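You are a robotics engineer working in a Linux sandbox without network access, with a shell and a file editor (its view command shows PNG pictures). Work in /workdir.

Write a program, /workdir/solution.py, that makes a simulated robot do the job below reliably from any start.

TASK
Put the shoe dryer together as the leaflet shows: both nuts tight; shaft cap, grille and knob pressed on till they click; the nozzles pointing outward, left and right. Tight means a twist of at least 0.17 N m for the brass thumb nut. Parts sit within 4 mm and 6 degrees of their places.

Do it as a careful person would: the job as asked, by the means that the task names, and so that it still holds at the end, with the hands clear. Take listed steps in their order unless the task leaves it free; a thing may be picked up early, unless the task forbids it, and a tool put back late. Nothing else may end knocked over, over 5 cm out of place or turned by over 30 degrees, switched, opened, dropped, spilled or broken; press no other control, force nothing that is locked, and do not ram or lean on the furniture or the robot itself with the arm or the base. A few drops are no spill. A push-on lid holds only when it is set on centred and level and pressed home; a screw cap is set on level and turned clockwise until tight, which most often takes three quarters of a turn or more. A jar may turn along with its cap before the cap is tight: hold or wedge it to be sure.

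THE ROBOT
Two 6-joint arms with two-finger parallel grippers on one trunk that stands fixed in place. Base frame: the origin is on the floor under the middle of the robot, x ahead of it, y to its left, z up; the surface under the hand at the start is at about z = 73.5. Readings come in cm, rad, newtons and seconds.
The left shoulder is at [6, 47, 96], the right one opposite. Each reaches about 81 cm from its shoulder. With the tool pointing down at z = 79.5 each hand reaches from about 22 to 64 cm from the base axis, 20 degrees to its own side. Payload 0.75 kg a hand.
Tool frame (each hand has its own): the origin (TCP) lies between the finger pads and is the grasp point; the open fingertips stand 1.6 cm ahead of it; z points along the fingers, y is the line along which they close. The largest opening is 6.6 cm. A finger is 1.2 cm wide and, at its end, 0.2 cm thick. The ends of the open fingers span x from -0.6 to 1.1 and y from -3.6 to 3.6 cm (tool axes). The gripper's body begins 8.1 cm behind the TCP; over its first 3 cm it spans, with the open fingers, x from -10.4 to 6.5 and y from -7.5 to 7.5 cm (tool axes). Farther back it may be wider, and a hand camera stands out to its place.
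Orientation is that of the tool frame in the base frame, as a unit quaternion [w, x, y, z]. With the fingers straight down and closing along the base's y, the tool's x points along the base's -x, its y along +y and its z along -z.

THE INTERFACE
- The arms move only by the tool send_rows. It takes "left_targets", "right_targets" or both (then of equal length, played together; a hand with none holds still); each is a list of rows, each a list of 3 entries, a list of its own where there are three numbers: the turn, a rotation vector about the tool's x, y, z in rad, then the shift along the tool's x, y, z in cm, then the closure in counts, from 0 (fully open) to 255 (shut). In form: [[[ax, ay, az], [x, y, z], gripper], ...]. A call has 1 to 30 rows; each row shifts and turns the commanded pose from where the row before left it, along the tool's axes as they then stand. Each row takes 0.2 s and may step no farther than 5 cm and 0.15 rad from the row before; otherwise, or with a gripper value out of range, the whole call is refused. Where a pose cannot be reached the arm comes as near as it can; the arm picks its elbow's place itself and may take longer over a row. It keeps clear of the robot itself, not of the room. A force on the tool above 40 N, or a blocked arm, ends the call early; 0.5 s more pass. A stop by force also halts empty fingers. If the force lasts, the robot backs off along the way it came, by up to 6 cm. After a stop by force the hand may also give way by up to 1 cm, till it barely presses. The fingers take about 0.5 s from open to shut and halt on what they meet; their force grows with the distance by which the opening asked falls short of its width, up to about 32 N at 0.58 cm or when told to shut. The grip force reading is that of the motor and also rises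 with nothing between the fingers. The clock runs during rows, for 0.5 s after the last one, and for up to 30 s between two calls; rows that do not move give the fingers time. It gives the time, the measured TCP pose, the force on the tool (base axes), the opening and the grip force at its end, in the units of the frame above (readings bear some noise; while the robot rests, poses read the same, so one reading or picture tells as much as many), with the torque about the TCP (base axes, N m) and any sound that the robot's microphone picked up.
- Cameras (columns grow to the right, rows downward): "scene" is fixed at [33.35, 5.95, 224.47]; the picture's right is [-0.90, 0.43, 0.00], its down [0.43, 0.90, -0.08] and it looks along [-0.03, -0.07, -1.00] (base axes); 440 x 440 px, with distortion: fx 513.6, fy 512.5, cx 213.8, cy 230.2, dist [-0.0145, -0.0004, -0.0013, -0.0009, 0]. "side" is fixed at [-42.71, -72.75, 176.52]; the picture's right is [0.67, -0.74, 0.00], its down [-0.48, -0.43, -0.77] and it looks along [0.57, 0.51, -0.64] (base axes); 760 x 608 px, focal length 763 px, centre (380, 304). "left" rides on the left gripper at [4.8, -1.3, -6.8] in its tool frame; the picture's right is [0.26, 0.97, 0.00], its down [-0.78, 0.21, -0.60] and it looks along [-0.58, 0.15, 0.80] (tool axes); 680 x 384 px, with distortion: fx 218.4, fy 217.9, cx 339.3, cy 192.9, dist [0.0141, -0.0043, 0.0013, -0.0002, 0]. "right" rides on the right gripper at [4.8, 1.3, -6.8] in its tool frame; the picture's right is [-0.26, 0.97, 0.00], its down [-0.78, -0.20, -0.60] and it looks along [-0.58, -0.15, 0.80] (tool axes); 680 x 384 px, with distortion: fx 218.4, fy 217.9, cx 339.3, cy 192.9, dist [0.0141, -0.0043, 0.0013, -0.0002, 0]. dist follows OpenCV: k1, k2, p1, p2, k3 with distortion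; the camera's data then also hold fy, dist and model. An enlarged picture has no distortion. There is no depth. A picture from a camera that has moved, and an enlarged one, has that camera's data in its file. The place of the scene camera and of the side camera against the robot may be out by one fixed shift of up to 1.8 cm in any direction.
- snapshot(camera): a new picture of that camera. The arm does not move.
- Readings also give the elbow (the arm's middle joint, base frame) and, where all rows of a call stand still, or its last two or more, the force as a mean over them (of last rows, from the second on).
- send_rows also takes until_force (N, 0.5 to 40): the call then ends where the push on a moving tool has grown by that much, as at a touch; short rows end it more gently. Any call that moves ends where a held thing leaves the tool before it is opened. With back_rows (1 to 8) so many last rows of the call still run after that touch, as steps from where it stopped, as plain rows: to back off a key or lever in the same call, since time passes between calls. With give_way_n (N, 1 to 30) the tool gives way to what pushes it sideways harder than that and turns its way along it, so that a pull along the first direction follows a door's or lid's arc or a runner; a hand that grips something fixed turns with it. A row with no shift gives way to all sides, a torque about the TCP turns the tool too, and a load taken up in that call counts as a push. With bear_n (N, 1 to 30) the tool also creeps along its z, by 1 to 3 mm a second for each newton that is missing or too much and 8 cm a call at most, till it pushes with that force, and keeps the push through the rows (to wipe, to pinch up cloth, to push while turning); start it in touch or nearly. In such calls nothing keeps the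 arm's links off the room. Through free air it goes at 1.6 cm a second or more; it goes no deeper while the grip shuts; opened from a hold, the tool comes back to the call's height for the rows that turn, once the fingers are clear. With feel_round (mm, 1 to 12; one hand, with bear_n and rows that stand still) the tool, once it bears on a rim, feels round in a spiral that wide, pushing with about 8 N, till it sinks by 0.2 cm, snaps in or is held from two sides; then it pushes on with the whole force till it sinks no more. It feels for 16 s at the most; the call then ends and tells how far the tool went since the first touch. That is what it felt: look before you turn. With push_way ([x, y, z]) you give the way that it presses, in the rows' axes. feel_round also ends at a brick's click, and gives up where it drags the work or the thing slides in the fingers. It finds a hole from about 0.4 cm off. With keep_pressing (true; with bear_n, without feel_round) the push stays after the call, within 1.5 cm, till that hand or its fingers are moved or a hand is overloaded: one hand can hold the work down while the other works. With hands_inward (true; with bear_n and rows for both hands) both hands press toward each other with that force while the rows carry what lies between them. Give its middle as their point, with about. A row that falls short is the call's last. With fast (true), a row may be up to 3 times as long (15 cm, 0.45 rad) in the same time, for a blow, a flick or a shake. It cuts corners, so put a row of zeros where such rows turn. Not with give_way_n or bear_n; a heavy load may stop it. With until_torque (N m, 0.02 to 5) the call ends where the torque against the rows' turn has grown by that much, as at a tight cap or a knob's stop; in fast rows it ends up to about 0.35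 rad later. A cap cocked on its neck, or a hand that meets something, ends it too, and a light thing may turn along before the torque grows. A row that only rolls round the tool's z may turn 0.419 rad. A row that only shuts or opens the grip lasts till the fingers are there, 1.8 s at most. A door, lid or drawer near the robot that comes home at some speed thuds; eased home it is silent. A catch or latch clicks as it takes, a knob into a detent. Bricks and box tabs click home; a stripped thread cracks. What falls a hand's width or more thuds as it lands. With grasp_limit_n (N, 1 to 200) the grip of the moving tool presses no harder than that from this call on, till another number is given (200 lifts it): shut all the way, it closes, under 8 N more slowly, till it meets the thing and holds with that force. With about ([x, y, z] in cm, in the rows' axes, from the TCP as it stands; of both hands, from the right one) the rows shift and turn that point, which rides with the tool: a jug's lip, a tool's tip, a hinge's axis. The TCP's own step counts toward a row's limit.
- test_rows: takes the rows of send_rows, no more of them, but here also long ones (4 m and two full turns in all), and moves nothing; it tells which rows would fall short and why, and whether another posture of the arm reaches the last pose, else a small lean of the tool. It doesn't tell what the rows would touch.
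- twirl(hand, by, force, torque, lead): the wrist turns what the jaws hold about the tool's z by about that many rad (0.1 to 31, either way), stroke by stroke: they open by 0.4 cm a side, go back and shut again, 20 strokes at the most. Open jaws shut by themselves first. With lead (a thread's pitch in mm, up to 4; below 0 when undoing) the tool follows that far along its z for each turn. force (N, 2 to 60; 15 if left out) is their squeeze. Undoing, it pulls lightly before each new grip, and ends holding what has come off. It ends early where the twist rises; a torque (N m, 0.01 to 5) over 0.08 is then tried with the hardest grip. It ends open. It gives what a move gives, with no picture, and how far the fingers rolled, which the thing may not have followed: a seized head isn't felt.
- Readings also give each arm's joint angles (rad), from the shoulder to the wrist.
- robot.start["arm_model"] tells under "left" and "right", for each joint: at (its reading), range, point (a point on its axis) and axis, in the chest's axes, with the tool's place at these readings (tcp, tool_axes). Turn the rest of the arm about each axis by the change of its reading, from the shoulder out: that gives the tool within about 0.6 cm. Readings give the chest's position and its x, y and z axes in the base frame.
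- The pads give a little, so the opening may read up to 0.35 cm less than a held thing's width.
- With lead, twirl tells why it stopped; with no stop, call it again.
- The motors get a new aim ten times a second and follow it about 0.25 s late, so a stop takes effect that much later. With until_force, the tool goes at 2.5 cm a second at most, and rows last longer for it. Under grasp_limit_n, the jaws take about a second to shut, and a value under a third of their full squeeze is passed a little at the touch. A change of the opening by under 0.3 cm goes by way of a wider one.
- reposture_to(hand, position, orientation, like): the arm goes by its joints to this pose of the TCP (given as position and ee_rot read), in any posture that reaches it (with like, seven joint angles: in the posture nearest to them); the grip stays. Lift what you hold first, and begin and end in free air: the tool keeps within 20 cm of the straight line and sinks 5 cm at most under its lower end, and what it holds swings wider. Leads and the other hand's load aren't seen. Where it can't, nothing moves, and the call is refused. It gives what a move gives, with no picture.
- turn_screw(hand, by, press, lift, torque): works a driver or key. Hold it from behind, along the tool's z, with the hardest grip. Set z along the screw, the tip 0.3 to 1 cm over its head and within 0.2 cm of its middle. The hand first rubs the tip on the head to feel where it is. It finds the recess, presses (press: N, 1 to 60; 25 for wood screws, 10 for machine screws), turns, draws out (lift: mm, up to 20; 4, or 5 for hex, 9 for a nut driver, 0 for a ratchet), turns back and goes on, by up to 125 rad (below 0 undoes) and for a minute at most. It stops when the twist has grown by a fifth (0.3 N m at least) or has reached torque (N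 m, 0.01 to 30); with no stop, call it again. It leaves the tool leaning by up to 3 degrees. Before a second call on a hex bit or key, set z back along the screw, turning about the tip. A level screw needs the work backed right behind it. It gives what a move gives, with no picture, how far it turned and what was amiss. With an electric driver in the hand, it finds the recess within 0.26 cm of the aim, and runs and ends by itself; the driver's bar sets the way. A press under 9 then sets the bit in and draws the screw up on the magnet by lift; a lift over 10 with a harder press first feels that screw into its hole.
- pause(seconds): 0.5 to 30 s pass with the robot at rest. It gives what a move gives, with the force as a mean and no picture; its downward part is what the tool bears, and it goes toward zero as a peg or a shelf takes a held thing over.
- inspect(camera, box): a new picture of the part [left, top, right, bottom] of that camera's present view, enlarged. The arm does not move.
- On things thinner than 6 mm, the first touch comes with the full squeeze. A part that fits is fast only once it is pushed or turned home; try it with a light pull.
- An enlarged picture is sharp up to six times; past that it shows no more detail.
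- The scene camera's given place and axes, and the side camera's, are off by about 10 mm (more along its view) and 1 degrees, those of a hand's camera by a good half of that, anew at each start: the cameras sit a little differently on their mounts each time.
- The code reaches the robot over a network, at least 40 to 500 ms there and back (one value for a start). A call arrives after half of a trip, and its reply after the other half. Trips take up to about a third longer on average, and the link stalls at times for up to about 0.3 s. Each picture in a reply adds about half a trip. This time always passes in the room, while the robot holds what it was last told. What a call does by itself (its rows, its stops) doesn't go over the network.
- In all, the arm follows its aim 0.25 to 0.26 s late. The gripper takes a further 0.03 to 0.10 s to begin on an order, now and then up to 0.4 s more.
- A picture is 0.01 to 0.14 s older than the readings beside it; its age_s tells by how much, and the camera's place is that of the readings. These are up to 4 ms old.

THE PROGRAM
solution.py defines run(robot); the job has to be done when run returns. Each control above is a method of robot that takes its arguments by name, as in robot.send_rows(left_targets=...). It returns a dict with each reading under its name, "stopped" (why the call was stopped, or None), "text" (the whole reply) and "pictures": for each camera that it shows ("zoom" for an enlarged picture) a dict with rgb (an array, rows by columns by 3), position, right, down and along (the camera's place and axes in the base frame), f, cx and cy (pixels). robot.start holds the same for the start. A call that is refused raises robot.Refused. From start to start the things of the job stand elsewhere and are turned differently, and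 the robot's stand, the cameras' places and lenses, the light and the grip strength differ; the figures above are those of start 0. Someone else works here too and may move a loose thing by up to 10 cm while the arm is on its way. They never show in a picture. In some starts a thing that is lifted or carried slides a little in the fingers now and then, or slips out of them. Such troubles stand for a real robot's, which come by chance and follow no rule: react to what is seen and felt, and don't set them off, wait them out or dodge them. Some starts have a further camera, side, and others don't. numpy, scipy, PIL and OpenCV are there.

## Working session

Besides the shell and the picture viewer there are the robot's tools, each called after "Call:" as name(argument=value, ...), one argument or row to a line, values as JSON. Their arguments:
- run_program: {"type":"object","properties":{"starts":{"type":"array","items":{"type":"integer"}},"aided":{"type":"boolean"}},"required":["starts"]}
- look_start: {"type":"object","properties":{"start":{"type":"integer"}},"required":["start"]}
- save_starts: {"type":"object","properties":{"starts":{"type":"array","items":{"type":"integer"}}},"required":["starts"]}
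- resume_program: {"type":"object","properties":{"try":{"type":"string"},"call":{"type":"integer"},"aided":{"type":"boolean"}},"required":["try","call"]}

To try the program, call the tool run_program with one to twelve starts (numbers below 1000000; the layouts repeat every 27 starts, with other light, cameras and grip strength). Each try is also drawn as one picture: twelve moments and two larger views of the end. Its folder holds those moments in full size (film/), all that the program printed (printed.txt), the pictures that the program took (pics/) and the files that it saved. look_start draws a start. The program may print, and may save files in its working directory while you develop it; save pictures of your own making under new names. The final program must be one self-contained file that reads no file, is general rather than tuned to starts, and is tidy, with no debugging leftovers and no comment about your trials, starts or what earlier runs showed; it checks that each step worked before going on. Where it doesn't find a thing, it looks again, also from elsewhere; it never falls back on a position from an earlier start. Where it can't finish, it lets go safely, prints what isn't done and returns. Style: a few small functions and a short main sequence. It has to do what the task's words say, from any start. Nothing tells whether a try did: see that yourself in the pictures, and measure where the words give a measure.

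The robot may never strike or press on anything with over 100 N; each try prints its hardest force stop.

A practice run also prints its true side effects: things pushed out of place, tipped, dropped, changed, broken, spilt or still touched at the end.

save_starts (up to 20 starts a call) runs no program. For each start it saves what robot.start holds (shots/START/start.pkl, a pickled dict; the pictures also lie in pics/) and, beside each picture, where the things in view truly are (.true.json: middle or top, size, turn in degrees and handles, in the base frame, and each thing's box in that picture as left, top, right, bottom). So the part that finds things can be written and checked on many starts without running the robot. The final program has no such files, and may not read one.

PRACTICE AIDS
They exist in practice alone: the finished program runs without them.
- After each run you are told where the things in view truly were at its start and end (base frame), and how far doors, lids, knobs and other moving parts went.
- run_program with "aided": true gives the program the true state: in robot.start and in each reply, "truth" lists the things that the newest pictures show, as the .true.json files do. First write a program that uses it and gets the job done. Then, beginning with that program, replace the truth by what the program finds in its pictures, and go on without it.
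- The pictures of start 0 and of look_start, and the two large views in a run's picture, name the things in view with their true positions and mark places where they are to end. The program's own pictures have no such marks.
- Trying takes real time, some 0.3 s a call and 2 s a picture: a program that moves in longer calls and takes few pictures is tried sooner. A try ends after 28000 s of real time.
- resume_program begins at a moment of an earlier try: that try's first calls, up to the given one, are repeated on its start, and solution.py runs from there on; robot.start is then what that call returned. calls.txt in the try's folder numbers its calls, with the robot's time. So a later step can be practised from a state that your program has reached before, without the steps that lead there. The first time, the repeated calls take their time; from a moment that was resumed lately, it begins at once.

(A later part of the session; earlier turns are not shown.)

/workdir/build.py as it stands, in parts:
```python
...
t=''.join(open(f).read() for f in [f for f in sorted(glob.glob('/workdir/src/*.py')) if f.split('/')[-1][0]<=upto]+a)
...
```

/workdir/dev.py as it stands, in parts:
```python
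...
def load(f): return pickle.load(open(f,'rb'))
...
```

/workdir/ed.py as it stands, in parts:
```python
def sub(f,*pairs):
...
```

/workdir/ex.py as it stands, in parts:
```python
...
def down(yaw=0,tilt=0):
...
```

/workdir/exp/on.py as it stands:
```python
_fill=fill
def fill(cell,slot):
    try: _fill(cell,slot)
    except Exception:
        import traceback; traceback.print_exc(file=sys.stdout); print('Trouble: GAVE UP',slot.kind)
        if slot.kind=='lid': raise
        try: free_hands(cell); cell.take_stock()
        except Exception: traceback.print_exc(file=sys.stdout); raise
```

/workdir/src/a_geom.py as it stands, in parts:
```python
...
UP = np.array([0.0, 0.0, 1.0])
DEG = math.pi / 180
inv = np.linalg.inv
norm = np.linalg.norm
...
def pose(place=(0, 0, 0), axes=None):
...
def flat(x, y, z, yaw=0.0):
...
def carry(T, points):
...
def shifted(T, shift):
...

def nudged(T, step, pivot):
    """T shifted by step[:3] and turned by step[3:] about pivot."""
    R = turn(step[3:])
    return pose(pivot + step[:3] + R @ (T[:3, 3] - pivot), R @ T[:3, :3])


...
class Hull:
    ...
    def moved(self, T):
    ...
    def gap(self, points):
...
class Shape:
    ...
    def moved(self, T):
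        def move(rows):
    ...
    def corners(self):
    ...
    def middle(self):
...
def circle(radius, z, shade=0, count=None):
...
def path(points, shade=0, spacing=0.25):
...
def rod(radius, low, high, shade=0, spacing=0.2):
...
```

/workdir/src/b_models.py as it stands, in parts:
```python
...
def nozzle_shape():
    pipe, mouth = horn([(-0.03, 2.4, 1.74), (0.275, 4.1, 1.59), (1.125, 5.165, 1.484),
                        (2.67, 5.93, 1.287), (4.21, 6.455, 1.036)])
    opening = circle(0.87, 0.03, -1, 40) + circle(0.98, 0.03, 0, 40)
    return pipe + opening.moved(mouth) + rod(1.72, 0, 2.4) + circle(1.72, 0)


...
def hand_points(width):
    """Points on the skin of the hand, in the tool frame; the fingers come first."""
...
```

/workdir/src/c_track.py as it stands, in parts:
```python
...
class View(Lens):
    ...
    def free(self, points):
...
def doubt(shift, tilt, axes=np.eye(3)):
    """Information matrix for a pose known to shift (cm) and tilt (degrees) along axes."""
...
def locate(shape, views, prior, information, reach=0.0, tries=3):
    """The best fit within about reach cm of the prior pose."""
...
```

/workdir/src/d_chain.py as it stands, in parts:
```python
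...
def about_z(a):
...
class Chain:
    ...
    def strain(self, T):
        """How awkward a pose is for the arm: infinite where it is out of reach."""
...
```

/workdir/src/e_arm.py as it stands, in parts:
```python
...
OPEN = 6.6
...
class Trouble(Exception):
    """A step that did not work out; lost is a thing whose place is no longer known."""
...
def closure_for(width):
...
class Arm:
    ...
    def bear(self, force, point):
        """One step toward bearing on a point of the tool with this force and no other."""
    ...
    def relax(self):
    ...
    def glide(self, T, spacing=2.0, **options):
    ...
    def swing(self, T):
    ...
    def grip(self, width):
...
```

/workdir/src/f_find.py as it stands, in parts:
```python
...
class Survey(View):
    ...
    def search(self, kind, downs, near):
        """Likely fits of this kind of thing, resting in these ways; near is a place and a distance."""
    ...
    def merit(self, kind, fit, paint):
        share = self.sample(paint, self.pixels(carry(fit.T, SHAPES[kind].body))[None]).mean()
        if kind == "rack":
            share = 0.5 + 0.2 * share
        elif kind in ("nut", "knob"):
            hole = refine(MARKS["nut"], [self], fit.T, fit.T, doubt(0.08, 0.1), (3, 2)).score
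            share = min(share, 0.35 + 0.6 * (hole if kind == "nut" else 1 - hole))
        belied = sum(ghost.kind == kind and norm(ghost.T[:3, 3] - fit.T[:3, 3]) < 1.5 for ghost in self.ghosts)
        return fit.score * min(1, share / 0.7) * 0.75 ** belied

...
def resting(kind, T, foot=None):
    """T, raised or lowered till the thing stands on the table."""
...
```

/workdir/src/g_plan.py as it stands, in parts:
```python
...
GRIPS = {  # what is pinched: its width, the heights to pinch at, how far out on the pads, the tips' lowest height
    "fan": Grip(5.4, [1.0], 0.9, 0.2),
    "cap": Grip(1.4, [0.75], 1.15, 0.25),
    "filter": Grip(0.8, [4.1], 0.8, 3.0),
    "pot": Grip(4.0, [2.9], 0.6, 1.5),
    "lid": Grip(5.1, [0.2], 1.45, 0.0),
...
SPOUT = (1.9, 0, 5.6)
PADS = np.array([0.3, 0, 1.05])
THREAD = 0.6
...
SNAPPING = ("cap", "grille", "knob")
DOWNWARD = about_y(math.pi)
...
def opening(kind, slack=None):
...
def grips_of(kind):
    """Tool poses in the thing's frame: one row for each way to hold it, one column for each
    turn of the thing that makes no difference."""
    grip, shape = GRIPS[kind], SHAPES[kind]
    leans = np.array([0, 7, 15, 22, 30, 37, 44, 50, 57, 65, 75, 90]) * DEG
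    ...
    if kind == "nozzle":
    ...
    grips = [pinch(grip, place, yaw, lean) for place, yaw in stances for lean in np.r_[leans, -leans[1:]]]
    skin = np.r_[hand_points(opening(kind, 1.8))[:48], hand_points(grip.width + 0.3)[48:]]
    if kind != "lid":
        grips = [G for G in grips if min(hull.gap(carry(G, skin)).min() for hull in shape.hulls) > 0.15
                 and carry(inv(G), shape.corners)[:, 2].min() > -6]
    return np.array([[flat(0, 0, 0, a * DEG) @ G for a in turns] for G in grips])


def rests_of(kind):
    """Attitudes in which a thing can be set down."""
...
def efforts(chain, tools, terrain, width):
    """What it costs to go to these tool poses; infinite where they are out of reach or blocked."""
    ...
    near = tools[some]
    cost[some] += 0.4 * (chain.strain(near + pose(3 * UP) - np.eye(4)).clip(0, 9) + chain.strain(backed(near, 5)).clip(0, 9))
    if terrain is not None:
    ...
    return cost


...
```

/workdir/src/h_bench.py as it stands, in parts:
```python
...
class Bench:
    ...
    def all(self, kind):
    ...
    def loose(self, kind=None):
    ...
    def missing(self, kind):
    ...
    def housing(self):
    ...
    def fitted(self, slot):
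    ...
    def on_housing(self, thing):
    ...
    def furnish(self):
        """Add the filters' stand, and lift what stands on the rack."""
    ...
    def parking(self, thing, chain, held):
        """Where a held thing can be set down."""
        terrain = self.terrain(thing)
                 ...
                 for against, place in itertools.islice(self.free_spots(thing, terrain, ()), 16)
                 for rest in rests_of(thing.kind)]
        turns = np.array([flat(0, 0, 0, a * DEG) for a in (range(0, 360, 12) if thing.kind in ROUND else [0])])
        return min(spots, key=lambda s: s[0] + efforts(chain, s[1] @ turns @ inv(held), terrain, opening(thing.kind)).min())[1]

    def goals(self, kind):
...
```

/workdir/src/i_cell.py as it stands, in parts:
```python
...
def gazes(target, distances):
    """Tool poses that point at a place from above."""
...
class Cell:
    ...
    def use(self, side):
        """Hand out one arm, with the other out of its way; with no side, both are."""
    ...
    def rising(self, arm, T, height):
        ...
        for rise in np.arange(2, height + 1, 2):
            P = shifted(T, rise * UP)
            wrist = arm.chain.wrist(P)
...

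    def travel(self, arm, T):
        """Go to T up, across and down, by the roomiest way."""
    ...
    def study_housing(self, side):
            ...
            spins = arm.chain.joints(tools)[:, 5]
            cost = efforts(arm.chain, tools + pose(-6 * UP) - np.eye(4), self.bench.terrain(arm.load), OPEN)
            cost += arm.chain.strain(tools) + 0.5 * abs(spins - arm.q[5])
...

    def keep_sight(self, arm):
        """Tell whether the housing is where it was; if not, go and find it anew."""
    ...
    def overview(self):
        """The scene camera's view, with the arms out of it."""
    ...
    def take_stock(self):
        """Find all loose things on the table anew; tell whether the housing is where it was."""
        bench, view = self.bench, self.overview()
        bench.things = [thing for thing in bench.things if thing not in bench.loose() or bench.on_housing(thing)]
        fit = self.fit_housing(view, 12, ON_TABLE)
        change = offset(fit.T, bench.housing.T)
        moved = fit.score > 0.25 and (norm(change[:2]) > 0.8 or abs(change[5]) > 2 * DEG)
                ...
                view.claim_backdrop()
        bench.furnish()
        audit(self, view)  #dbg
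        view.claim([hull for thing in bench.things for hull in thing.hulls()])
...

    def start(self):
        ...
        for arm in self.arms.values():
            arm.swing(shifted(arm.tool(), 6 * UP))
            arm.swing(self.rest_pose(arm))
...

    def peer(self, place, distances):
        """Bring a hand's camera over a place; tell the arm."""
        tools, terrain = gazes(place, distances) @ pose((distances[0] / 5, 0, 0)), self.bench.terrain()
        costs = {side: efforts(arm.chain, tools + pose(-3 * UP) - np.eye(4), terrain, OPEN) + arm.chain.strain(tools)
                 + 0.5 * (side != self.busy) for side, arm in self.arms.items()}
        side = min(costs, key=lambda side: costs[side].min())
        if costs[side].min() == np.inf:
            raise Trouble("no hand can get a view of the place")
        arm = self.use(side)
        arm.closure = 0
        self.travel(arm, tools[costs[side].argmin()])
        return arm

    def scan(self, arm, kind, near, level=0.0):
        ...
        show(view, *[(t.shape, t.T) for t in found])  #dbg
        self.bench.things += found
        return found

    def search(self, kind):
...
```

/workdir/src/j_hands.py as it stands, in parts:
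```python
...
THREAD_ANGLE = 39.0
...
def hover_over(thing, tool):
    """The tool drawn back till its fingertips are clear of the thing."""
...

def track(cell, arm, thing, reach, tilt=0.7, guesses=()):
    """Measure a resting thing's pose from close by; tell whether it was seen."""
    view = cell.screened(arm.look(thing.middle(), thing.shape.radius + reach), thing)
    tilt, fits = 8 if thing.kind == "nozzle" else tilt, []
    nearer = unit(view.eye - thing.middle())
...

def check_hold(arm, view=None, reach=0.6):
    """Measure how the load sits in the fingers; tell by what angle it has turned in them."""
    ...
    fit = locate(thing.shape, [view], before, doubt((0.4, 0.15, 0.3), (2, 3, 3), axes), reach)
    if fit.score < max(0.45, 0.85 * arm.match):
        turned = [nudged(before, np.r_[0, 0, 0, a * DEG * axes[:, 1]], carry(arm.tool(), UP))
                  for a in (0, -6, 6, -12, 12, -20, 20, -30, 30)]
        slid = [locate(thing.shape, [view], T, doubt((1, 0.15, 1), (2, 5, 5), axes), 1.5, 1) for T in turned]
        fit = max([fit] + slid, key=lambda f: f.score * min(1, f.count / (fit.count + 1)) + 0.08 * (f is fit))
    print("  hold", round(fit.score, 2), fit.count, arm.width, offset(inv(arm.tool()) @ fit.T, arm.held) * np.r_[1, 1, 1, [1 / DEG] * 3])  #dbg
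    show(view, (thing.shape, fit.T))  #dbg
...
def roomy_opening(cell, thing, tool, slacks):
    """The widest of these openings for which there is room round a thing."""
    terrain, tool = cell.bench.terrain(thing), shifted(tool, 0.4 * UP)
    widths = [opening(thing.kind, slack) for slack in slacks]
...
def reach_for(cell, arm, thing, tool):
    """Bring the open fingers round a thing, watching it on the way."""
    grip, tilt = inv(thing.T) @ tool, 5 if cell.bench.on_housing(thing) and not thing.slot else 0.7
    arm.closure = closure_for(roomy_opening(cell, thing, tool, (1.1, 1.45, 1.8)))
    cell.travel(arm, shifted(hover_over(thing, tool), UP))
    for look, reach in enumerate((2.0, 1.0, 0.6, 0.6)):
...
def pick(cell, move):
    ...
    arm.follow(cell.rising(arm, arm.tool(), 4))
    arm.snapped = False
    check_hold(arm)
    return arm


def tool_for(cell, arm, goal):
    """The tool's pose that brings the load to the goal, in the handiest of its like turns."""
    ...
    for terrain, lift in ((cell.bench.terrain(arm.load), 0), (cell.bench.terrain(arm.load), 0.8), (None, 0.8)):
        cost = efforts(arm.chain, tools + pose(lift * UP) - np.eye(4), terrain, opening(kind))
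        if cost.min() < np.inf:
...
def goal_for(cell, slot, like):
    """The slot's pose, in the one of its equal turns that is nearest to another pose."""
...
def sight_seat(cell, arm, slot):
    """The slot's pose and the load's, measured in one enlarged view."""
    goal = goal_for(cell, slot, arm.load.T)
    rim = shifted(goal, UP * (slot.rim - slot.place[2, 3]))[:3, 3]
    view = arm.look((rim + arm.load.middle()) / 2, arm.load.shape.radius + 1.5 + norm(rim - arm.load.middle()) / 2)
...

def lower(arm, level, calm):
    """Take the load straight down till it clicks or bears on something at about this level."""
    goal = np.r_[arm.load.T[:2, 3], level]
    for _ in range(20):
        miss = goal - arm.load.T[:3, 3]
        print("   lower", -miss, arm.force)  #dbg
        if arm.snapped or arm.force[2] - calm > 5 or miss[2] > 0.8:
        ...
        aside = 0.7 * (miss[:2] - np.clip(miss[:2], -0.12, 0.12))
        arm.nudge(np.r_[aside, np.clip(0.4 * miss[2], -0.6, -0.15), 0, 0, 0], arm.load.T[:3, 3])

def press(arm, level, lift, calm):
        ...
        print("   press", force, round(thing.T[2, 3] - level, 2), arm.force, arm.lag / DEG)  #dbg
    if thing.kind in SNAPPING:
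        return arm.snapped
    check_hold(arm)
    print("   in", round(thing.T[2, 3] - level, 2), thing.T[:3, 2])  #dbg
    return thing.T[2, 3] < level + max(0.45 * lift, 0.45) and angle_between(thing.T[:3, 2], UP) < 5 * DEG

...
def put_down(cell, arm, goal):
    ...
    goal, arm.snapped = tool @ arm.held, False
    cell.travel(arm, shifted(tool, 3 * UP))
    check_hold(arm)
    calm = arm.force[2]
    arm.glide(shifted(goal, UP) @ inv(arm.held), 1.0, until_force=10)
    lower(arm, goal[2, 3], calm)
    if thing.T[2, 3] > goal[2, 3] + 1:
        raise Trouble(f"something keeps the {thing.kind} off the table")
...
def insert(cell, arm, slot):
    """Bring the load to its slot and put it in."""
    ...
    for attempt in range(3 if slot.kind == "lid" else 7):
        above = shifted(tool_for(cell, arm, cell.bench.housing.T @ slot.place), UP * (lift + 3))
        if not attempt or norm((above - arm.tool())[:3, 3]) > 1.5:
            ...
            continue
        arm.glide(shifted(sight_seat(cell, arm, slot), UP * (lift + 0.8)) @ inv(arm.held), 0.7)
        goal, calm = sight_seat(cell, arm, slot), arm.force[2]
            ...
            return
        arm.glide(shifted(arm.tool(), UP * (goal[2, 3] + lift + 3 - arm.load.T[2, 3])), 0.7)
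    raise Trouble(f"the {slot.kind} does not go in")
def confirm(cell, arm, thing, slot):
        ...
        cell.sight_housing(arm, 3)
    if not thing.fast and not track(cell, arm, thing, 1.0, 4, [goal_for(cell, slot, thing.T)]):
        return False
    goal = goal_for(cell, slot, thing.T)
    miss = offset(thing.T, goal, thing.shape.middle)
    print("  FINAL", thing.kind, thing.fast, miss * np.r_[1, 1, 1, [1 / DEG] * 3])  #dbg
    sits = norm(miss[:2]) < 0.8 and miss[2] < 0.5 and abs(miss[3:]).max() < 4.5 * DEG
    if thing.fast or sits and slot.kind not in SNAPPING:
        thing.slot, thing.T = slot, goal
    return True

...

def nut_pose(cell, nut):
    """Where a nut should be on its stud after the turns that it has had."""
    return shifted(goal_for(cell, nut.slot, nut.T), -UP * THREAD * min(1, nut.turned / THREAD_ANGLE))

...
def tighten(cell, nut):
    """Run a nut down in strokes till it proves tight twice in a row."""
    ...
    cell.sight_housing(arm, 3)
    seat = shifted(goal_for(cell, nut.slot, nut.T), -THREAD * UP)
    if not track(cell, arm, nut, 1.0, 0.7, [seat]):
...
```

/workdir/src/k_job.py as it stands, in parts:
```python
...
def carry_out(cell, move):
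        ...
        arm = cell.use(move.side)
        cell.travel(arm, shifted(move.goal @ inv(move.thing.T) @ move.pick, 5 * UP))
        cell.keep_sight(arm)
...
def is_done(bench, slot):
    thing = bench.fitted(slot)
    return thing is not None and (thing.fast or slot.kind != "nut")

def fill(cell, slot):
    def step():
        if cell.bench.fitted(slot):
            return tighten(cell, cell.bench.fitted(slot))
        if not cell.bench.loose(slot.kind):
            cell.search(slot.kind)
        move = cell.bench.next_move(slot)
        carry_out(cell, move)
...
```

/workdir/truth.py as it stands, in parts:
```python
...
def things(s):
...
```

View /workdir/v/a.png

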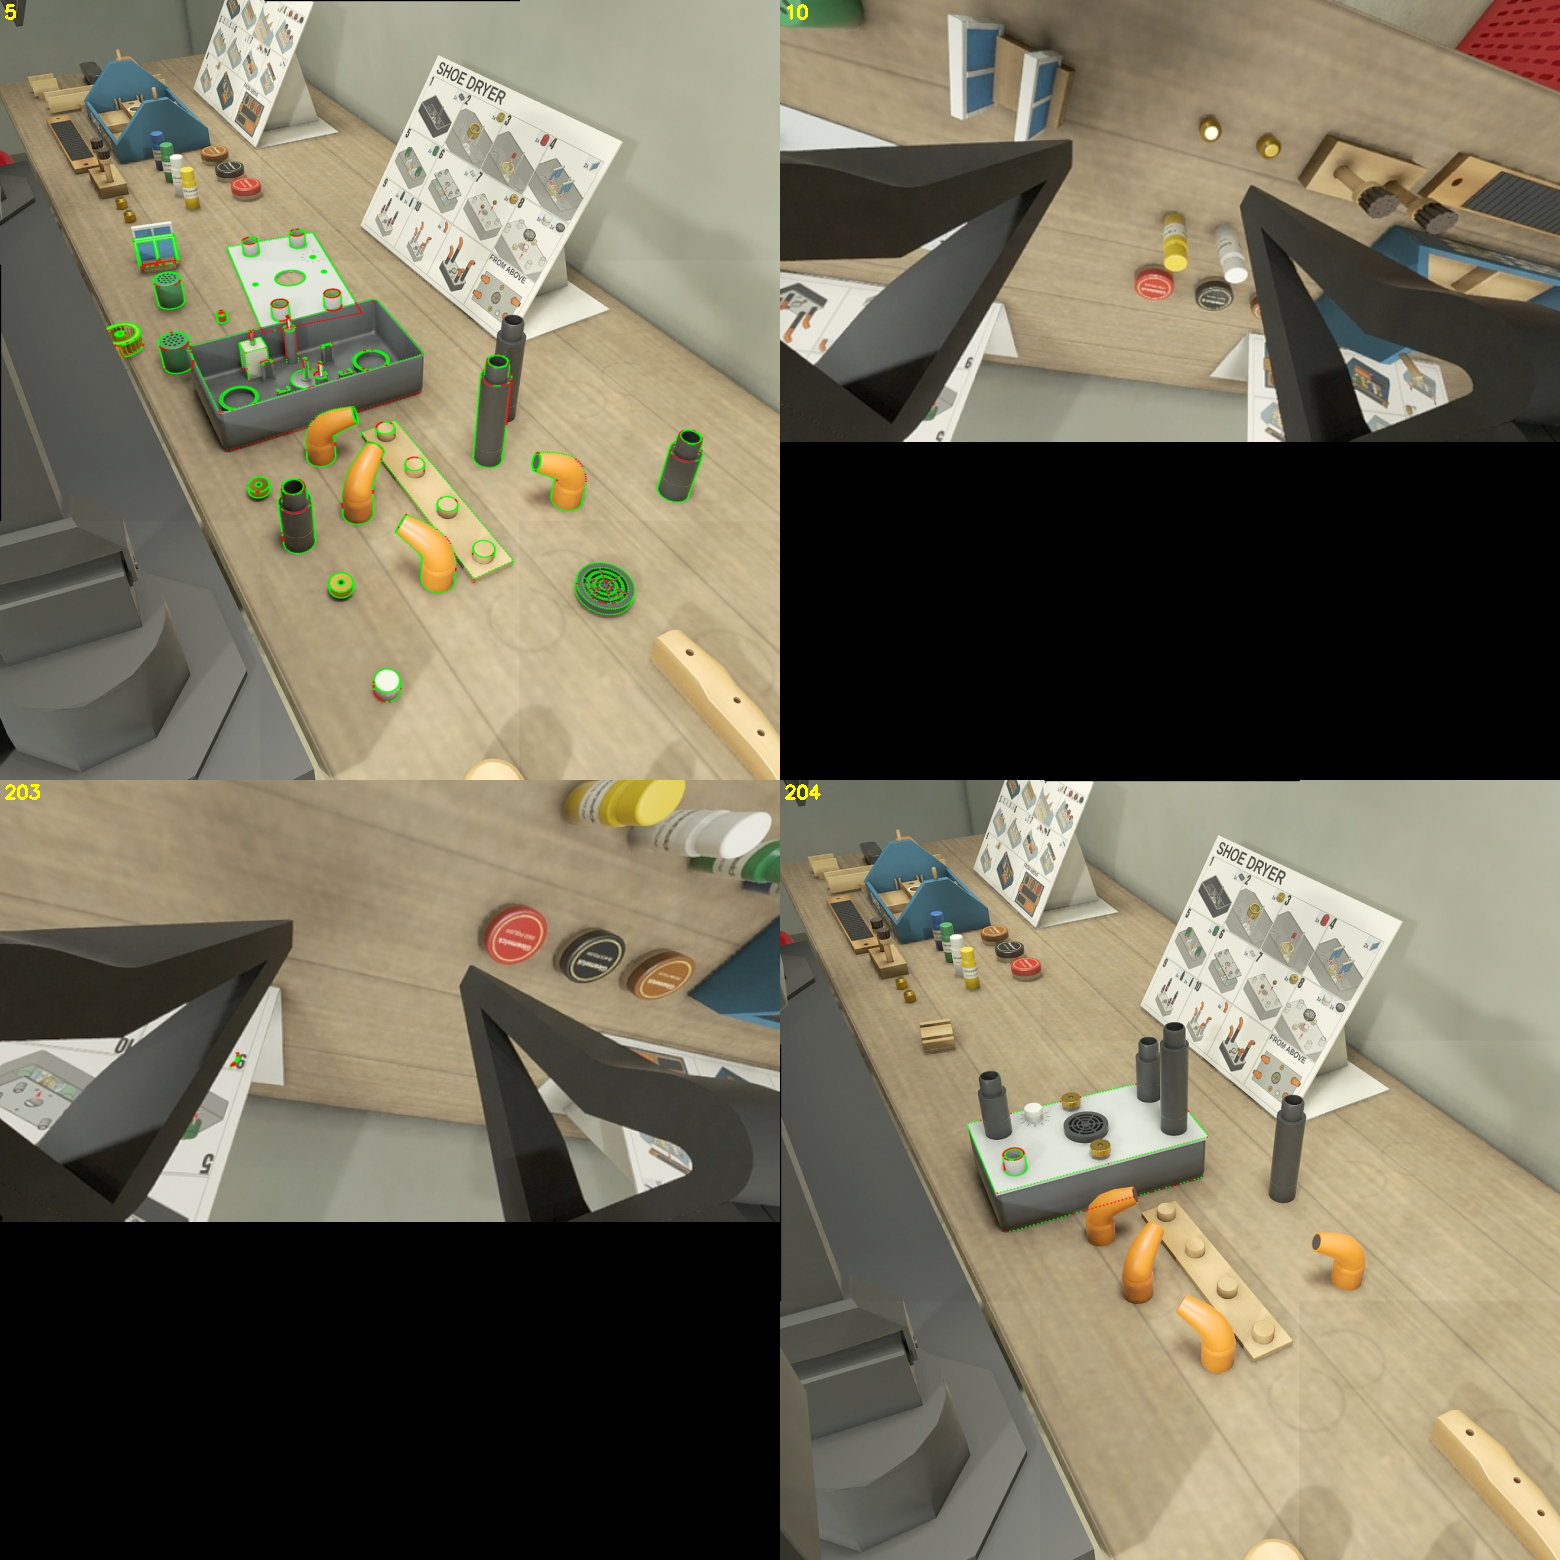

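```bash
cd /workdir && cp -r src src_029 && cat > /tmp/e1.py <<'E'
import sys; sys.path.insert(0,'/workdir')
from ed import sub
sub('src/b_models.py','return pipe + opening.moved(mouth) + rod(1.72, 0, 2.4) + circle(1.72, 0)',
    'return pipe + opening.moved(mouth) + rod(1.72, 0, 2.4) + circle(1.72, 0) + circle(1.4, 0)')
sub('src/f_find.py','return fit.score * min(1, share / 0.7) * 0.75 ** belied','return fit.score * min(1, share / 0.7) * min(1, fit.count / 45) * 0.75 ** belied')
sub('src/g_plan.py','''    skin = np.r_[hand_points(opening(kind, 1.8))[:48], hand_points(grip.width + 0.3)[48:]]
    if kind != "lid":
        grips = [G for G in grips if min(hull.gap(carry(G, skin)).min() for hull in shape.hulls) > 0.15
                 and carry(inv(G), shape.corners)[:, 2].min() > -6]
''','''    skin = np.r_[hand_points(opening(kind, 1.8))[:48], hand_points(grip.width + 0.3 - 0.5 * (kind == "nozzle"))[48:]]
    if kind != "lid":
        grips = [G for G in grips for corners in [carry(inv(G), shape.corners)]
                 if corners[:, 2].min() > -6 and norm(corners - LENS, axis=1).min() > 4
                 and min(hull.gap(carry(G, skin)).min() for hull in shape.hulls) > 0.15]
''','PADS = np.array([0.3, 0, 1.05])','PADS, TIPS, LENS = np.array([(0.3, 0, 1.05), (0.385, 0, 1.6), (4.8, 0, -6.8)])')
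sub('src/i_cell.py','''        bench, view = self.bench, self.overview()
        bench.things = [thing for thing in bench.things if thing not in bench.loose() or bench.on_housing(thing)]
''','''        bench, view = self.bench, self.overview()
        former = [thing for thing in bench.loose() if not bench.on_housing(thing)]
        bench.things = [thing for thing in bench.things if thing not in former]
''','''        bench.furnish()
        audit''','''        for thing in sorted(former, key=lambda t: view.free(carry(t.T, t.shape.body)).mean()):
            if bench.missing(thing.kind) and all(norm(thing.middle() - t.middle()) > 2.5 for t in bench.all(thing.kind)):
                bench.things.append(thing)
        bench.furnish()
        audit''','"""Find all loose things on the table anew; tell whether the housing is where it was."""',
'"""Find the loose things on the table anew, keeping hidden ones; tell whether the housing is where it was."""',
'''    def peer(self, place, distances):
        """Bring a hand's camera over a place; tell the arm."""
        tools, terrain = gazes(place, distances) @ pose((distances[0] / 5, 0, 0)), self.bench.terrain()
        costs = {side: efforts(arm.chain, tools + pose(-3 * UP) - np.eye(4), terrain, OPEN) + arm.chain.strain(tools)
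                 + 0.5 * (side != self.busy) for side, arm in self.arms.items()}
        side = min(costs, key=lambda side: costs[side].min())
        if costs[side].min() == np.inf:
            raise Trouble("no hand can get a view of the place")
        arm = self.use(side)
        arm.closure = 0
        self.travel(arm, tools[costs[side].argmin()])
        return arm
''','''    def approach(self, tools, width, *without):
        """Bring a hand, opened this wide, a little over the handiest of these poses; tell the arm and that pose."""
        terrain = self.bench.terrain(*without)
        costs = {side: efforts(arm.chain, tools, terrain, width) + arm.chain.strain(raised(tools, 3))
                 + 0.5 * (side != self.busy) for side, arm in self.arms.items()}
        side = min(costs, key=lambda side: costs[side].min())
        if costs[side].min() == np.inf:
            raise Trouble("no hand gets to the place")
        arm, tool = self.use(side), tools[costs[side].argmin()]
        arm.closure = closure_for(width)
        self.travel(arm, raised(tool, 3))
        return arm, tool

    def peer(self, place, distances):
        """Bring a hand's camera over a place; tell the arm."""
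        return self.approach(gazes(place - 3 * UP, distances) @ pose((distances[0] / 5, 0, 0)), OPEN)[0]
''','''        self.bench.things += found
''','''        self.bench.things += found
        self.bench.furnish()
''','efforts(arm.chain, tools + pose(-6 * UP) - np.eye(4),','efforts(arm.chain, raised(tools, -6),',
'P = shifted(T, rise * UP)','P = raised(T, rise)','arm.swing(shifted(arm.tool(), 6 * UP))','arm.swing(raised(arm.tool(), 6))')
sub('src/a_geom.py','''def nudged(T''','''def raised(T, height):
    """One pose or many, this much higher."""
    return T + pose(height * UP) - np.eye(4)


def nudged(T''')
sub('src/g_plan.py','chain.strain(near + pose(3 * UP) - np.eye(4))','chain.strain(raised(near, 3))')
sub('src/h_bench.py','''                 for rest in rests_of(thing.kind)]
''','''                 for rest in rests_of(thing.kind)]
        spots += [(against + 25, resting(thing.kind, pose(spot[:3, 3], about_z(yaw * DEG) @ DOWNWARD @ held[:3, :3]), 0.6))
                  for against, spot in spots[::len(rests_of(thing.kind))] for yaw in range(0, 360, 45)]
''','"""Where a held thing can be set down."""','"""Where a held thing can be set down; if need be, just as it hangs in the hand."""')
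sub('src/j_hands.py','def track(cell, arm, thing, reach, tilt=0.7, guesses=()):','def track(cell, arm, thing, reach, tilt=None, guesses=()):',
'tilt, fits = 8 if thing.kind == "nozzle" else tilt, []','tilt, fits = tilt or (8 if thing.kind == "nozzle" else 0.7), []',
'and not thing.slot else 0.7','and not thing.slot else None',
'''    if fit.score < max(0.45, 0.85 * arm.match):
        turned = [nudged(before, np.r_[0, 0, 0, a * DEG * axes[:, 1]], carry(arm.tool(), UP))
                  for a in (0, -6, 6, -12, 12, -20, 20, -30, 30)]
        slid = [locate(thing.shape, [view], T, doubt((1, 0.15, 1), (2, 5, 5), axes), 1.5, 1) for T in turned]
        fit = max([fit] + slid, key=lambda f: f.score * min(1, f.count / (fit.count + 1)) + 0.08 * (f is fit))
''','''    for least, angles in (max(0.5, 0.85 * arm.match), (0, -6, 6, -12, 12, -20, 20, -30, 30)), (0.41, range(40, 330, 12)):
        if fit.score < least:
            turned = [nudged(before, np.r_[0, 0, 0, a * DEG * axes[:, 1]], carry(arm.tool(), UP)) for a in angles]
            slid = [locate(thing.shape, [view], T, doubt((1, 0.2, 1), 5, axes), 1.5, 1) for T in turned]
            fit = max([fit] + slid, key=lambda f: f.score * min(1, f.count / (0.8 * fit.count + 1)) + 0.08 * (f is fit))
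''',
'tools + pose(lift * UP) - np.eye(4)','raised(tools, lift)',
'''def lower(arm, level, calm):
    """Take the load straight down till it clicks or bears on something at about this level."""
    goal = np.r_[arm.load.T[:2, 3], level]
    for _ in range(20):
        miss = goal - arm.load.T[:3, 3]
''','''def lower(arm, point, level, calm):
    """Take a point of the tool straight down till it clicks or bears on something at about this level."""
    goal = np.r_[carry(arm.tool(), point)[:2], level]
    for _ in range(20):
        miss = goal - carry(arm.tool(), point)
''','-0.6, -0.15), 0, 0, 0], arm.load.T[:3, 3])','-0.6, -0.15), 0, 0, 0], carry(arm.tool(), point))',
'''    lower(arm, level, calm)
    for force in range(6, 36 if''','''    lower(arm, arm.held[:3, 3], level, calm)
    for force in range(6, 18 if''',
'''    if thing.kind in SNAPPING:
        return arm.snapped
''','''    if arm.snapped:
        return True
''','level + max(0.45 * lift, 0.45) and','level + min(0.6 * lift, 0.45) and',
'lower(arm, goal[2, 3], calm)\n    if thing.T','lower(arm, arm.held[:3, 3], goal[2, 3], calm)\n    if thing.T',
'''    if not thing.fast and not track(cell, arm, thing, 1.0, 4, [goal_for(cell, slot, thing.T)]):
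        return False
    goal = goal_for(cell, slot, thing.T)
''','''    goal = goal_for(cell, slot, thing.T)
    guesses = [goal @ flat(0, 0, 0, a * DEG) for a in ((0, -10, 10, -22, 22) if slot.kind == "nozzle" else [0])]
    if not thing.fast and not track(cell, arm, thing, 1.0, 2.5, guesses):
        return False
    goal = goal_for(cell, slot, thing.T)
''','''    if thing.fast or sits and slot.kind not in SNAPPING:
        thing.slot, thing.T = slot, goal
''','''    if thing.fast or sits:
        thing.slot, thing.T = slot, goal
    elif norm(miss[:2]) < 0.8:
        thing.T[2, 3] = max(thing.T[2, 3], goal[2, 3])
''','''def nut_pose(''','''def push_home(cell, thing):
    """Press a seated part with the shut fingertips till it clicks."""
    top, before = thing.shape.corners[:, 2].max(), thing.T
    arm, tool = cell.approach(gazes(carry(thing.T, top * UP), [0]) @ pose(-TIPS), 0, thing)
    if not cell.keep_sight(arm):
        return
    arm.glide(raised(thing.T @ inv(before) @ tool, 1), 0.7)
    arm.glide(raised(thing.T @ inv(before) @ tool, 0.7))
    arm.snapped = False
    lower(arm, TIPS, thing.T[2, 3] + top, arm.force[2])
    for force in range(6, 32, 2):
        if not arm.snapped:
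            arm.bear(force * UP, TIPS)
            print("   push", force, carry(arm.tool(), TIPS) - carry(thing.T, top * UP), arm.force)  #dbg
    arm.relax()
    arm.glide(raised(arm.tool(), 3), 1.0)
    thing.fast = arm.snapped
    if not thing.fast:
        thing.slot = None
        raise Trouble(f"the {thing.kind} does not click")


def nut_pose(''',
'shifted(hover_over(thing, tool), UP)','raised(hover_over(thing, tool), 1)','shifted(tool, 3 * UP)','raised(tool, 3)','shifted(goal, UP) @','raised(goal, 1) @',
'shifted(tool, 0.4 * UP)','raised(tool, 0.4)','shifted(goal, UP * (slot.rim - slot.place[2, 3]))','raised(goal, slot.rim - slot.place[2, 3])',
'shifted(tool_for(cell, arm, cell.bench.housing.T @ slot.place), UP * (lift + 3))','raised(tool_for(cell, arm, cell.bench.housing.T @ slot.place), lift + 3)',
'shifted(sight_seat(cell, arm, slot), UP * (lift + 0.8))','raised(sight_seat(cell, arm, slot), lift + 0.8)',
'shifted(arm.tool(), UP * (goal[2, 3] + lift + 3 - arm.load.T[2, 3]))','raised(arm.tool(), goal[2, 3] + lift + 3 - arm.load.T[2, 3])',
'shifted(goal_for(cell, nut.slot, nut.T), -UP * THREAD * min(1, nut.turned / THREAD_ANGLE))','raised(goal_for(cell, nut.slot, nut.T), -THREAD * min(1, nut.turned / THREAD_ANGLE))',
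'shifted(goal_for(cell, nut.slot, nut.T), -THREAD * UP)','raised(goal_for(cell, nut.slot, nut.T), -THREAD)',
'''    arm.snapped = False
    check_hold(arm)
    return arm''','''    arm.snapped = False
    if check_hold(arm) > 25 * DEG:
        raise Trouble(f"the {thing.kind} has swung round in the fingers")
    return arm''')
sub('src/k_job.py','(thing.fast or slot.kind != "nut")','(thing.fast or slot.kind not in SNAPPING + ("nut",))',
'''            return tighten(cell, cell.bench.fitted(slot))
        if not cell.bench.loose(slot.kind):
            cell.search(slot.kind)
''','''            return (tighten if slot.kind == "nut" else push_home)(cell, cell.bench.fitted(slot))
        if not cell.bench.loose(slot.kind):
            cell.take_stock()
        if not cell.bench.loose(slot.kind):
            cell.search(slot.kind)
''','shifted(move.goal @ inv(move.thing.T) @ move.pick, 5 * UP)','raised(move.goal @ inv(move.thing.T) @ move.pick, 5)')
E
python /tmp/e1.py && python build.py exp/common.py exp/on.py exp/full.py && python lint.py; cat dev.py t18.py t20.py
```

```text
2443 lines
unused START
unused brief
unused restore
import sys,pickle,glob,time,os
sys.path.insert(0,'/workdir')
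from mont import mont
PAR={}
def P(n,v): return PAR.setdefault(n,v)
for f in sorted(glob.glob('/workdir/src/[a-y]_*.py')): exec(compile(open(f).read(),f,'exec'))
np.set_printoptions(precision=2,suppress=True,linewidth=200)
def quat(q): return Rotation.from_quat([q[1],q[2],q[3],q[0]]).as_matrix()
def campose(p):
    u,_,v=np.linalg.svd(np.c_[p['right'],p['down'],p['along']]); return pose(p['position'],u@v)
def load(f): return pickle.load(open(f,'rb'))
def overlay(view,shape,T,col=(0,255,0),im=None,gamma=0.7):
    if im is None: im=(255*(view.rgb[:,:,::-1]/255.)**gamma).astype('u1').copy()
    rows=view.visible(shape,T,3000)
    if len(rows):
        _,at,n=view.project(rows,T); d,s=view.nearest_edges(at,n,rows[:,6],3)
        for a,dd,ss in zip(at,d,s): cv2.circle(im,tuple(np.round(a*4).astype(int)),3,col if abs(dd)<1.5 and ss>.25 else (0,0,255),-1,cv2.LINE_AA,2)
    return im
def merge(tiles,k=3):
    f=tiles[0]['f']; n=440*k
    cx=max(t['cx'] for t in tiles); cy=max(t['cy'] for t in tiles); rgb=np.zeros((n,n,3),'u1')
    for t in tiles:
        s=f/t['f']; M=np.array([[s,0,cx-s*t['cx']],[0,s,cy-s*t['cy']]])
        cv2.warpAffine(t['rgb'],M,(n,n),rgb,cv2.INTER_LINEAR,cv2.BORDER_TRANSPARENT)
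    return dict(tiles[0],rgb=rgb,f=f,cx=cx,cy=cy)
import json
def pic(f):
    p=json.load(open(f[:-4]+'.json')); p={k:(np.array(v) if isinstance(v,list) else v) for k,v in p.items()}; p['rgb']=cv2.imread(f)[:,:,::-1]; return p
def survey(s): return load(glob.glob(f'/workdir/runs/*_start{s}/survey.pkl')[0])
NAMES={'dryer housing':'housing','dryer lid':'lid','yellow fan wheel':'fan','red shaft cap':'cap','blue filter':'filter','green charcoal pot':'pot','long air tube':'long tube','short air tube':'short tube','orange nozzle':'nozzle'}
def truths(tr):
    out={}
    for t in tr:
        if t['name'] not in NAMES: continue
        k=NAMES[t['name']]; T=flat(*t['centre'][:2],t['foot_top_z'][0],t.get('yaw',0)*DEG)
        if k=='nozzle' and t.get('tilt',0)<5: T=T@pose((-1.4,0,0))
        out[(k,)+tuple(np.round(t['centre'],0))]=(k,T,t)
    return list(out.values())
def scene_view(s):
    d=survey(s); m=merge(d['tiles']); V=View(m,campose(m)); tr=truths(d['truth'])
    H=[T for k,T,t in tr if k=='housing'][0]
    f=locate(SHAPES['housing'],[V],H,doubt([5,5,.01],[.01,.01,3]),6)
    return d,m,View(m,H@inv(f.T)@V.camera),tr
def rectify(V,T,x,y,k=20,grid=True):
    xs,ys=np.meshgrid(np.arange(-x,x,1/k),np.arange(y,-y,-1/k))
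    at=V.pixels(carry(T,np.stack([xs,ys,0*xs],-1))).astype('f4')
    im=cv2.remap(V.rgb,at[...,0],at[...,1],cv2.INTER_CUBIC)[:,:,::-1].copy()
    if grid:
        for a in range(-x,x+1):
            for b in range(-y,y+1): cv2.circle(im,(int((a+x)*k),int((y-b)*k)),2 if a%5==0 and b%5==0 else 0,(0,255,0),-1)
    return im
def bench_of(s):
    th,g,tb,am,cp=load(f'/workdir/v/things{s}.pkl'); st={'arm_model':am,'chest position':cp}
    B=Bench({a:Chain(st,a) for a in SIDES}); B.things=[Thing(*t) for t in th]; B.ground,B.table=g,tb; return B
def draw_bench(B,marks=()):
    top=B.terrain().levels[0]; im=cv2.applyColorMap((np.sqrt((top-TABLE).clip(0,30)/30)*255).astype('u1'),cv2.COLORMAP_JET); im[~B.table]//=2
    for T in marks: cv2.polylines(im,[Terrain.cells(carry(T,[(13.5,7.5,0),(-13.5,7.5,0),(-13.5,-7.5,0),(13.5,-7.5,0)]))[:,::-1].astype('i4')],True,(255,255,255))
    return im[::-1,::-1][40:440,100:850].copy()
_TH={}
def raw(d,n):
    """the picture behind overlay n of run dir d"""
    small=lambda im: cv2.resize(cv2.cvtColor(im,cv2.COLOR_BGR2GRAY),(32,18),interpolation=cv2.INTER_AREA).astype('f4')
    if d not in _TH: _TH[d]=[(f,small((255*(cv2.imread(f)/255.)**.7).astype('u1'))) for f in sorted(glob.glob(d+'/pics/*zoom.png'))]
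    o=small(cv2.imread(f'{d}/o/{n:03d}.jpg')); return min(_TH[d],key=lambda t:abs(t[1]-o).mean())[0]
from dev import *
import io,contextlib
for s in map(int,sys.argv[1:]):
    d=survey(s); m=merge(d['tiles']); tr=truths(d['truth']); cal=Calibration(d['start'])
    V=Survey(m,campose(m),PLATFORM.hulls); buf=io.StringIO()
    with contextlib.redirect_stdout(buf):
        fix=[T for k,T,t in tr if k=='housing'][0]@inv(V.take('housing',1)[0])
        V=Survey(m,fix@campose(m),PLATFORM.hulls); H=[T for k,T,t in tr if k=='housing'][0]; H[2,3]=TABLE+FEET
        cal.mounts['scene']=campose(m); cal.state[-3:]=*H[:2,3],yaw_of(H); cal.cover[-3:,-3:]=np.diag([.01,.01,1e-5])
        V=View(m,campose(m)); T=inv(fix)@H; cal.see_housing('scene',None,V,refine(SHAPES['housing'],[V],T,T,doubt(1,1)))
        V=Survey(m,cal.camera('scene'),PLATFORM.hulls); V.edge=V.table_edge(); B=Bench(cal.chains)
        for kind in KINDS:
            B.things+=[Thing(kind,T) for T in V.take(kind,KINDS[kind].count)]
            if kind=='lid': V.claim_backdrop()
    B.furnish(); V.claim([h for t in B.all('stand') for h in t.hulls()])
    ground,table=V.clutter(B.grid)
    pickle.dump(([(t.kind,t.T) for t in B.things],ground,table,d['start']['arm_model'],d['start']['chest position']),open(f'v/things{s}.pkl','wb'))
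    bad=[]
    for k,T,t in tr:
        c=np.array(t['centre']); ds=[norm((x.middle()-c)[:2]) for x in B.all(k)]
        if not ds or min(ds)>(1.2 if k!='nozzle' else 1.6 if t.get('tilt',0)<5 else 3.5): bad.append((k,c[:2].tolist(),np.round(min(ds,default=99),1)))
        elif k=='nozzle' and abs(math.acos(B.all(k)[np.argmin(ds)].T[2,2])/DEG-t.get('tilt',0))>15: bad.append((k,c[:2].tolist(),'tilt'))
    if bad: print('BAD',bad,'\n',buf.getvalue())
    print(s,len(B.things),[l.split()[-5] if 0 else ' '.join(l.split()[1:3]) for l in buf.getvalue().splitlines() if l.split()[1] in('nut','knob','rack')],[k for k in KINDS if len(B.all(k))<KINDS[k].count],flush=True)
from dev import *
ALL=[s for v in SLOTS.values() for s in v]
def lean(T): return math.acos(-T[2,2])/DEG
def dump(B,s,slot):
    pickle.dump(([(t.kind,t.T.copy(),[i for i,x in enumerate(ALL) if x is t.slot]) for t in B.things],[i for i,x in enumerate(ALL) if x is slot][0]),open(f'v/fail{s}_{slot.kind[:3]}.pkl','wb'))
def undump(s,k):
    B=bench_of(s); th,i=load(f'v/fail{s}_{k}.pkl'); B.things=[]
    for k,T,j in th: B.things.append(Thing(k,T)); B.things[-1].slot=ALL[j[0]] if j else None
    return B,ALL[i]
def sim(s):
    B=bench_of(s); t0=time.process_time(); H=B.housing.T
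    if os.environ.get('CACHE') and os.path.exists(f'v/site{s}.pkl'):
        site,h=load(f'v/site{s}.pkl'); site=H if np.allclose(site,H) else site
    else: site=B.best_site(); h=0; pickle.dump((site,h),open(f'v/site{s}.pkl','wb'))
    txt=f'{s}: H({H[0,3]:.0f},{H[1,3]:.0f})->({site[0,3]:.0f},{site[1,3]:.0f}) h={h:.0f} [{time.process_time()-t0:.0f}s]'; n=0; dumped=set()
    if site is not H:
        B.reserved=B.swept(site)
        for k in range(10):
            way=[t for t in B.loose() if B.in_path(site,carry(t.T,t.shape.corners))]
            if not way: break
            m=cheapest(B.aside(t,[]) for t in way)
            if m.thing is None or m.cost==np.inf: txt+=' CANNOT CLEAR '+str([t.kind for t in way]); break
            m.thing.T=m.goal; txt+=f' ~{m.thing.kind}'; n+=1
        m=B.tugs(site,B.terrain()); txt+=f' tug {m.side[0]}{m.cost:.0f} |'; B.housing.T=site; B.reserved=[]
    for name,slots in SLOTS.items():
        for slot in B.in_order(slots):
            if not B.loose(slot.kind): txt+=' none:'+slot.kind; continue
            for k in range(4):
                m=B.next_move(slot)
                if (m.cost==np.inf or m.slot is not slot) and slot.kind not in dumped: dump(B,s,slot); dumped|={slot.kind} if m.cost==np.inf or k else set()
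                if m.cost==np.inf: txt+=f' FAIL:{slot.kind}'; break
                m.thing.T=m.goal
                if m.slot is slot: m.thing.slot=slot; txt+=f' {m.side[0]}{lean(m.pick):.0f}'+(f'(c{m.cost:.0f})' if m.cost>12 else ''); break
                txt+=f' {"^" if m.slot else "~"}{m.thing.kind}'; n+=1
            else: txt+=' LOOP:'+slot.kind
            if not B.fitted(slot): t=B.loose(slot.kind)[0]; t.slot=slot; t.T=B.housing.T@slot.place
            if slot.kind=='nut':
                t=B.fitted(slot); c=B.strokes(t.T,B.terrain(t)); txt+=f'[{c[0]:.0f},{c[3]:.1f}]'
    print(txt,f'extra={n} {time.process_time()-t0:.0f}s',flush=True)
if __name__=='__main__':
    for s in sys.argv[1:]: sim(int(s))
```

```bash
cd /workdir && cat > /tmp/t.py <<'E'
from dev import *
for k in GRIPS: print(k,len(grips_of(k)),end='; ')
def table():
    G=grips_of('nozzle')[:,0]; pad=np.array([carry(g,(0.38,0,0.7)) for g in G])
    ln=np.round(np.degrees(np.arccos(-G[:,2,2].clip(-1,1)))*np.sign(G[:,2,0]+1e-9)); yaw=np.round(np.degrees(np.arctan2(-G[:,0,1],G[:,1,1])))%360
    for h in (1.6,2.5,5.6):
        print('h',h)
        for y in range(0,360,15):
            s=(abs(pad[:,2]-h)<.4)&(yaw==y)
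            if s.any(): print('  ',y,' '.join('%d'%v for v in sorted(ln[s])))
print(); table()
E
PYTHONPATH=/workdir python /tmp/t.py
```

```text
Traceback (most recent call last):
  File "/tmp/t.py", line 1, in <module>
    from dev import *
  File "/workdir/dev.py", line 3, in <module>
    from mont import mont
  File "/workdir/mont.py", line 1, in <module>
    import sys, cv2, numpy as np
ModuleNotFoundError: No module named 'cv2'
```

```bash
cd /workdir && cp /tmp/t.py t30.py && python t30.py
```

```text
fan 23; cap 23; filter 23; pot 23; lid 92; nut 23; grille 23; knob 23; long tube 65; short tube 59; nozzle 468; 
h 1.6
   0 -90 -75 -65 -57 -50 -44 -37 -30 -22 -15 -7 0 7 15
   15 -90 -75 -65 -57 -50 -44 -37 -30 -22 -15 -7 0 7 15
   30 -90 -75 -65 -57 -50 -44 -37 -30
   45 -90 -75 -65 -57 -50 -44 90
   60 -90 -75 -65 -57 -50 75 90
   75 -90 -75 -65 -57 57 65 75 90
   90 -90 -75 -65 -57 50 57 65 75 90
   105 -90 -75 -65 44 50 57 65 75 90
   120 -90 -75 44 50 57 65 75 90
   135 -90 -75 44 50 57 65 75 90
   150 -90 -75 37 44 50 57 65 75 90
   165 -90 -75 -65 -57 -50 37 44 50 57 65 75 90
   180 -90 -75 -65 -57 37 44 50 57 65 75 90
   195 -90 -75 -65 -57 -50 37 44 50 57 65 75 90
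   210 -90 -75 37 44 50 57 65 75 90
   225 -90 -75 44 50 57 65 75 90
   240 -90 -75 44 50 57 65 75 90
   255 -90 -75 -65 44 50 57 65 75 90
   270 -90 -75 -65 -57 50 57 65 75 90
   285 -90 -75 -65 -57 57 65 75 90
   300 -90 -75 -65 -57 -50 75 90
   315 -90 -75 -65 -57 -50 -44 90
   330 -90 -75 -65 -57 -50 -44 -37 -30
   345 -90 -75 -65 -57 -50 -44 -37 -30 -22 -15 -7 0 7 15
h 2.5
   0 -90 -75 -65 -57 -50 -44 -37 -30 -22 -15 -7 0 7 15 22 30 37
   15 -90 -75 -65 -57 -50 -44 -37 -30 -22 -15 -7 0 15 22 30 37
   30 -90 -75 -65 -57 -50 -44
   45 -90 -75 -65 -57 -50 90
   60 -90 -75 -65 75 90
   75 -90 -75 75 90
   90 -90 -75 65 75 90
   105 -90 57 65 75 90
   120 -90 50 57 65 75 90
   135 -90 44 50 57 65 75 90
   150 -90 30 37 44 50 57 65 75 90
   165 -90 -75 -65 -57 -50 -44 22 30 37 44 50 57 65 75 90
   180 -90 -75 -65 -57 -50 22 30 37 44 50 57 65 75 90
   195 -90 -75 -65 -57 -50 -44 22 30 37 44 50 57 65 75 90
   210 -90 30 37 44 50 57 65 75 90
   225 -90 44 50 57 65 75 90
   240 -90 50 57 65 75 90
   255 -90 57 65 75 90
   270 -90 -75 65 75 90
   285 -90 -75 75 90
   300 -90 -75 -65 75 90
   315 -90 -75 -65 -57 -50 90
   330 -90 -75 -65 -57 -50 -44
   345 -90 -75 -65 -57 -50 -44 -37 -30 -22 -15 -7 0 15 22 30 37
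h 5.6
   0 -90 -75 -65 -57 -50 -44 -37 -30 -22 -15 -7 0 7 15 22 30 37 44 50 57 65 75 90
   180 -90 -75 -65 -57 -50 -44 -37 -30 -22 -15 -7 0 7 15 22 30 37 44 50 57 65 75 90
```

```bash
cd /workdir && cat >> t30.py <<'E'
print('OLD')
exec(open('src_029/g_plan.py').read()); table()
E
python t30.py | sed -n '/OLD/,$p' | awk 'NR<16 || (NR>26 && NR<41)'
```

```text
OLD
h 1.6
   0 -90 -75 -65 -57 -50 -44 -37 -30 -22 -15 -7 0 7 15 57 65 75 90
   15 -90 -75 -65 -57 -50 -44 -37 -30 -22 -15 -7 0 7 15 50 57 65 75 90
   30 -90 -75 -65 -57 -50 -44 -37 -30 -22 15 75 90
   45 -90 -75 -65 -57 -50 -44 -37 75 90
   60 -90 -75 -65 -57 -50 -44 65 75 90
   75 -90 -75 -65 -57 -50 57 65 75 90
   90 -90 -75 -65 -57 50 57 65 75 90
   105 -90 -75 -65 44 50 57 65 75 90
   120 -90 -75 37 44 50 57 65 75 90
   135 -90 -75 22 30 37 44 50 57 65 75 90
   150 -90 -75 -22 15 22 30 37 44 50 57 65 75 90
   165 -90 -75 -65 -57 -50 -15 -7 0 7 15 22 30 37 44 50 57 65 75 90
   180 -90 -75 -65 -57 -15 -7 0 7 15 22 30 37 44 50 57 65 75 90
h 2.5
   0 -90 -75 -65 -57 -50 -44 -37 -30 -22 -15 -7 0 7 15 22 30 37 44 50 57 65 75 90
   15 -90 -75 -65 -57 -50 -44 -37 -30 -22 -15 -7 0 7 15 22 30 37 44 50 57 65 75 90
   30 -90 -75 -65 -57 -50 -44 -37 -30 -22 90
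   45 -90 -75 -65 -57 -50 -44 75 90
   60 -90 -75 -65 -57 75 90
   75 -90 -75 -65 65 75 90
   90 -90 -75 65 75 90
   105 -90 50 57 65 75 90
   120 -90 44 50 57 65 75 90
   135 -90 30 37 44 50 57 65 75 90
   150 -90 15 22 30 37 44 50 57 65 75 90
   165 -90 -75 -65 -57 -50 -44 -37 -30 -22 -15 -7 0 7 15 22 30 37 44 50 57 65 75 90
   180 -90 -75 -65 -57 -50 -44 -37 -30 -22 -15 -7 0 7 15 22 30 37 44 50 57 65 75 90
```

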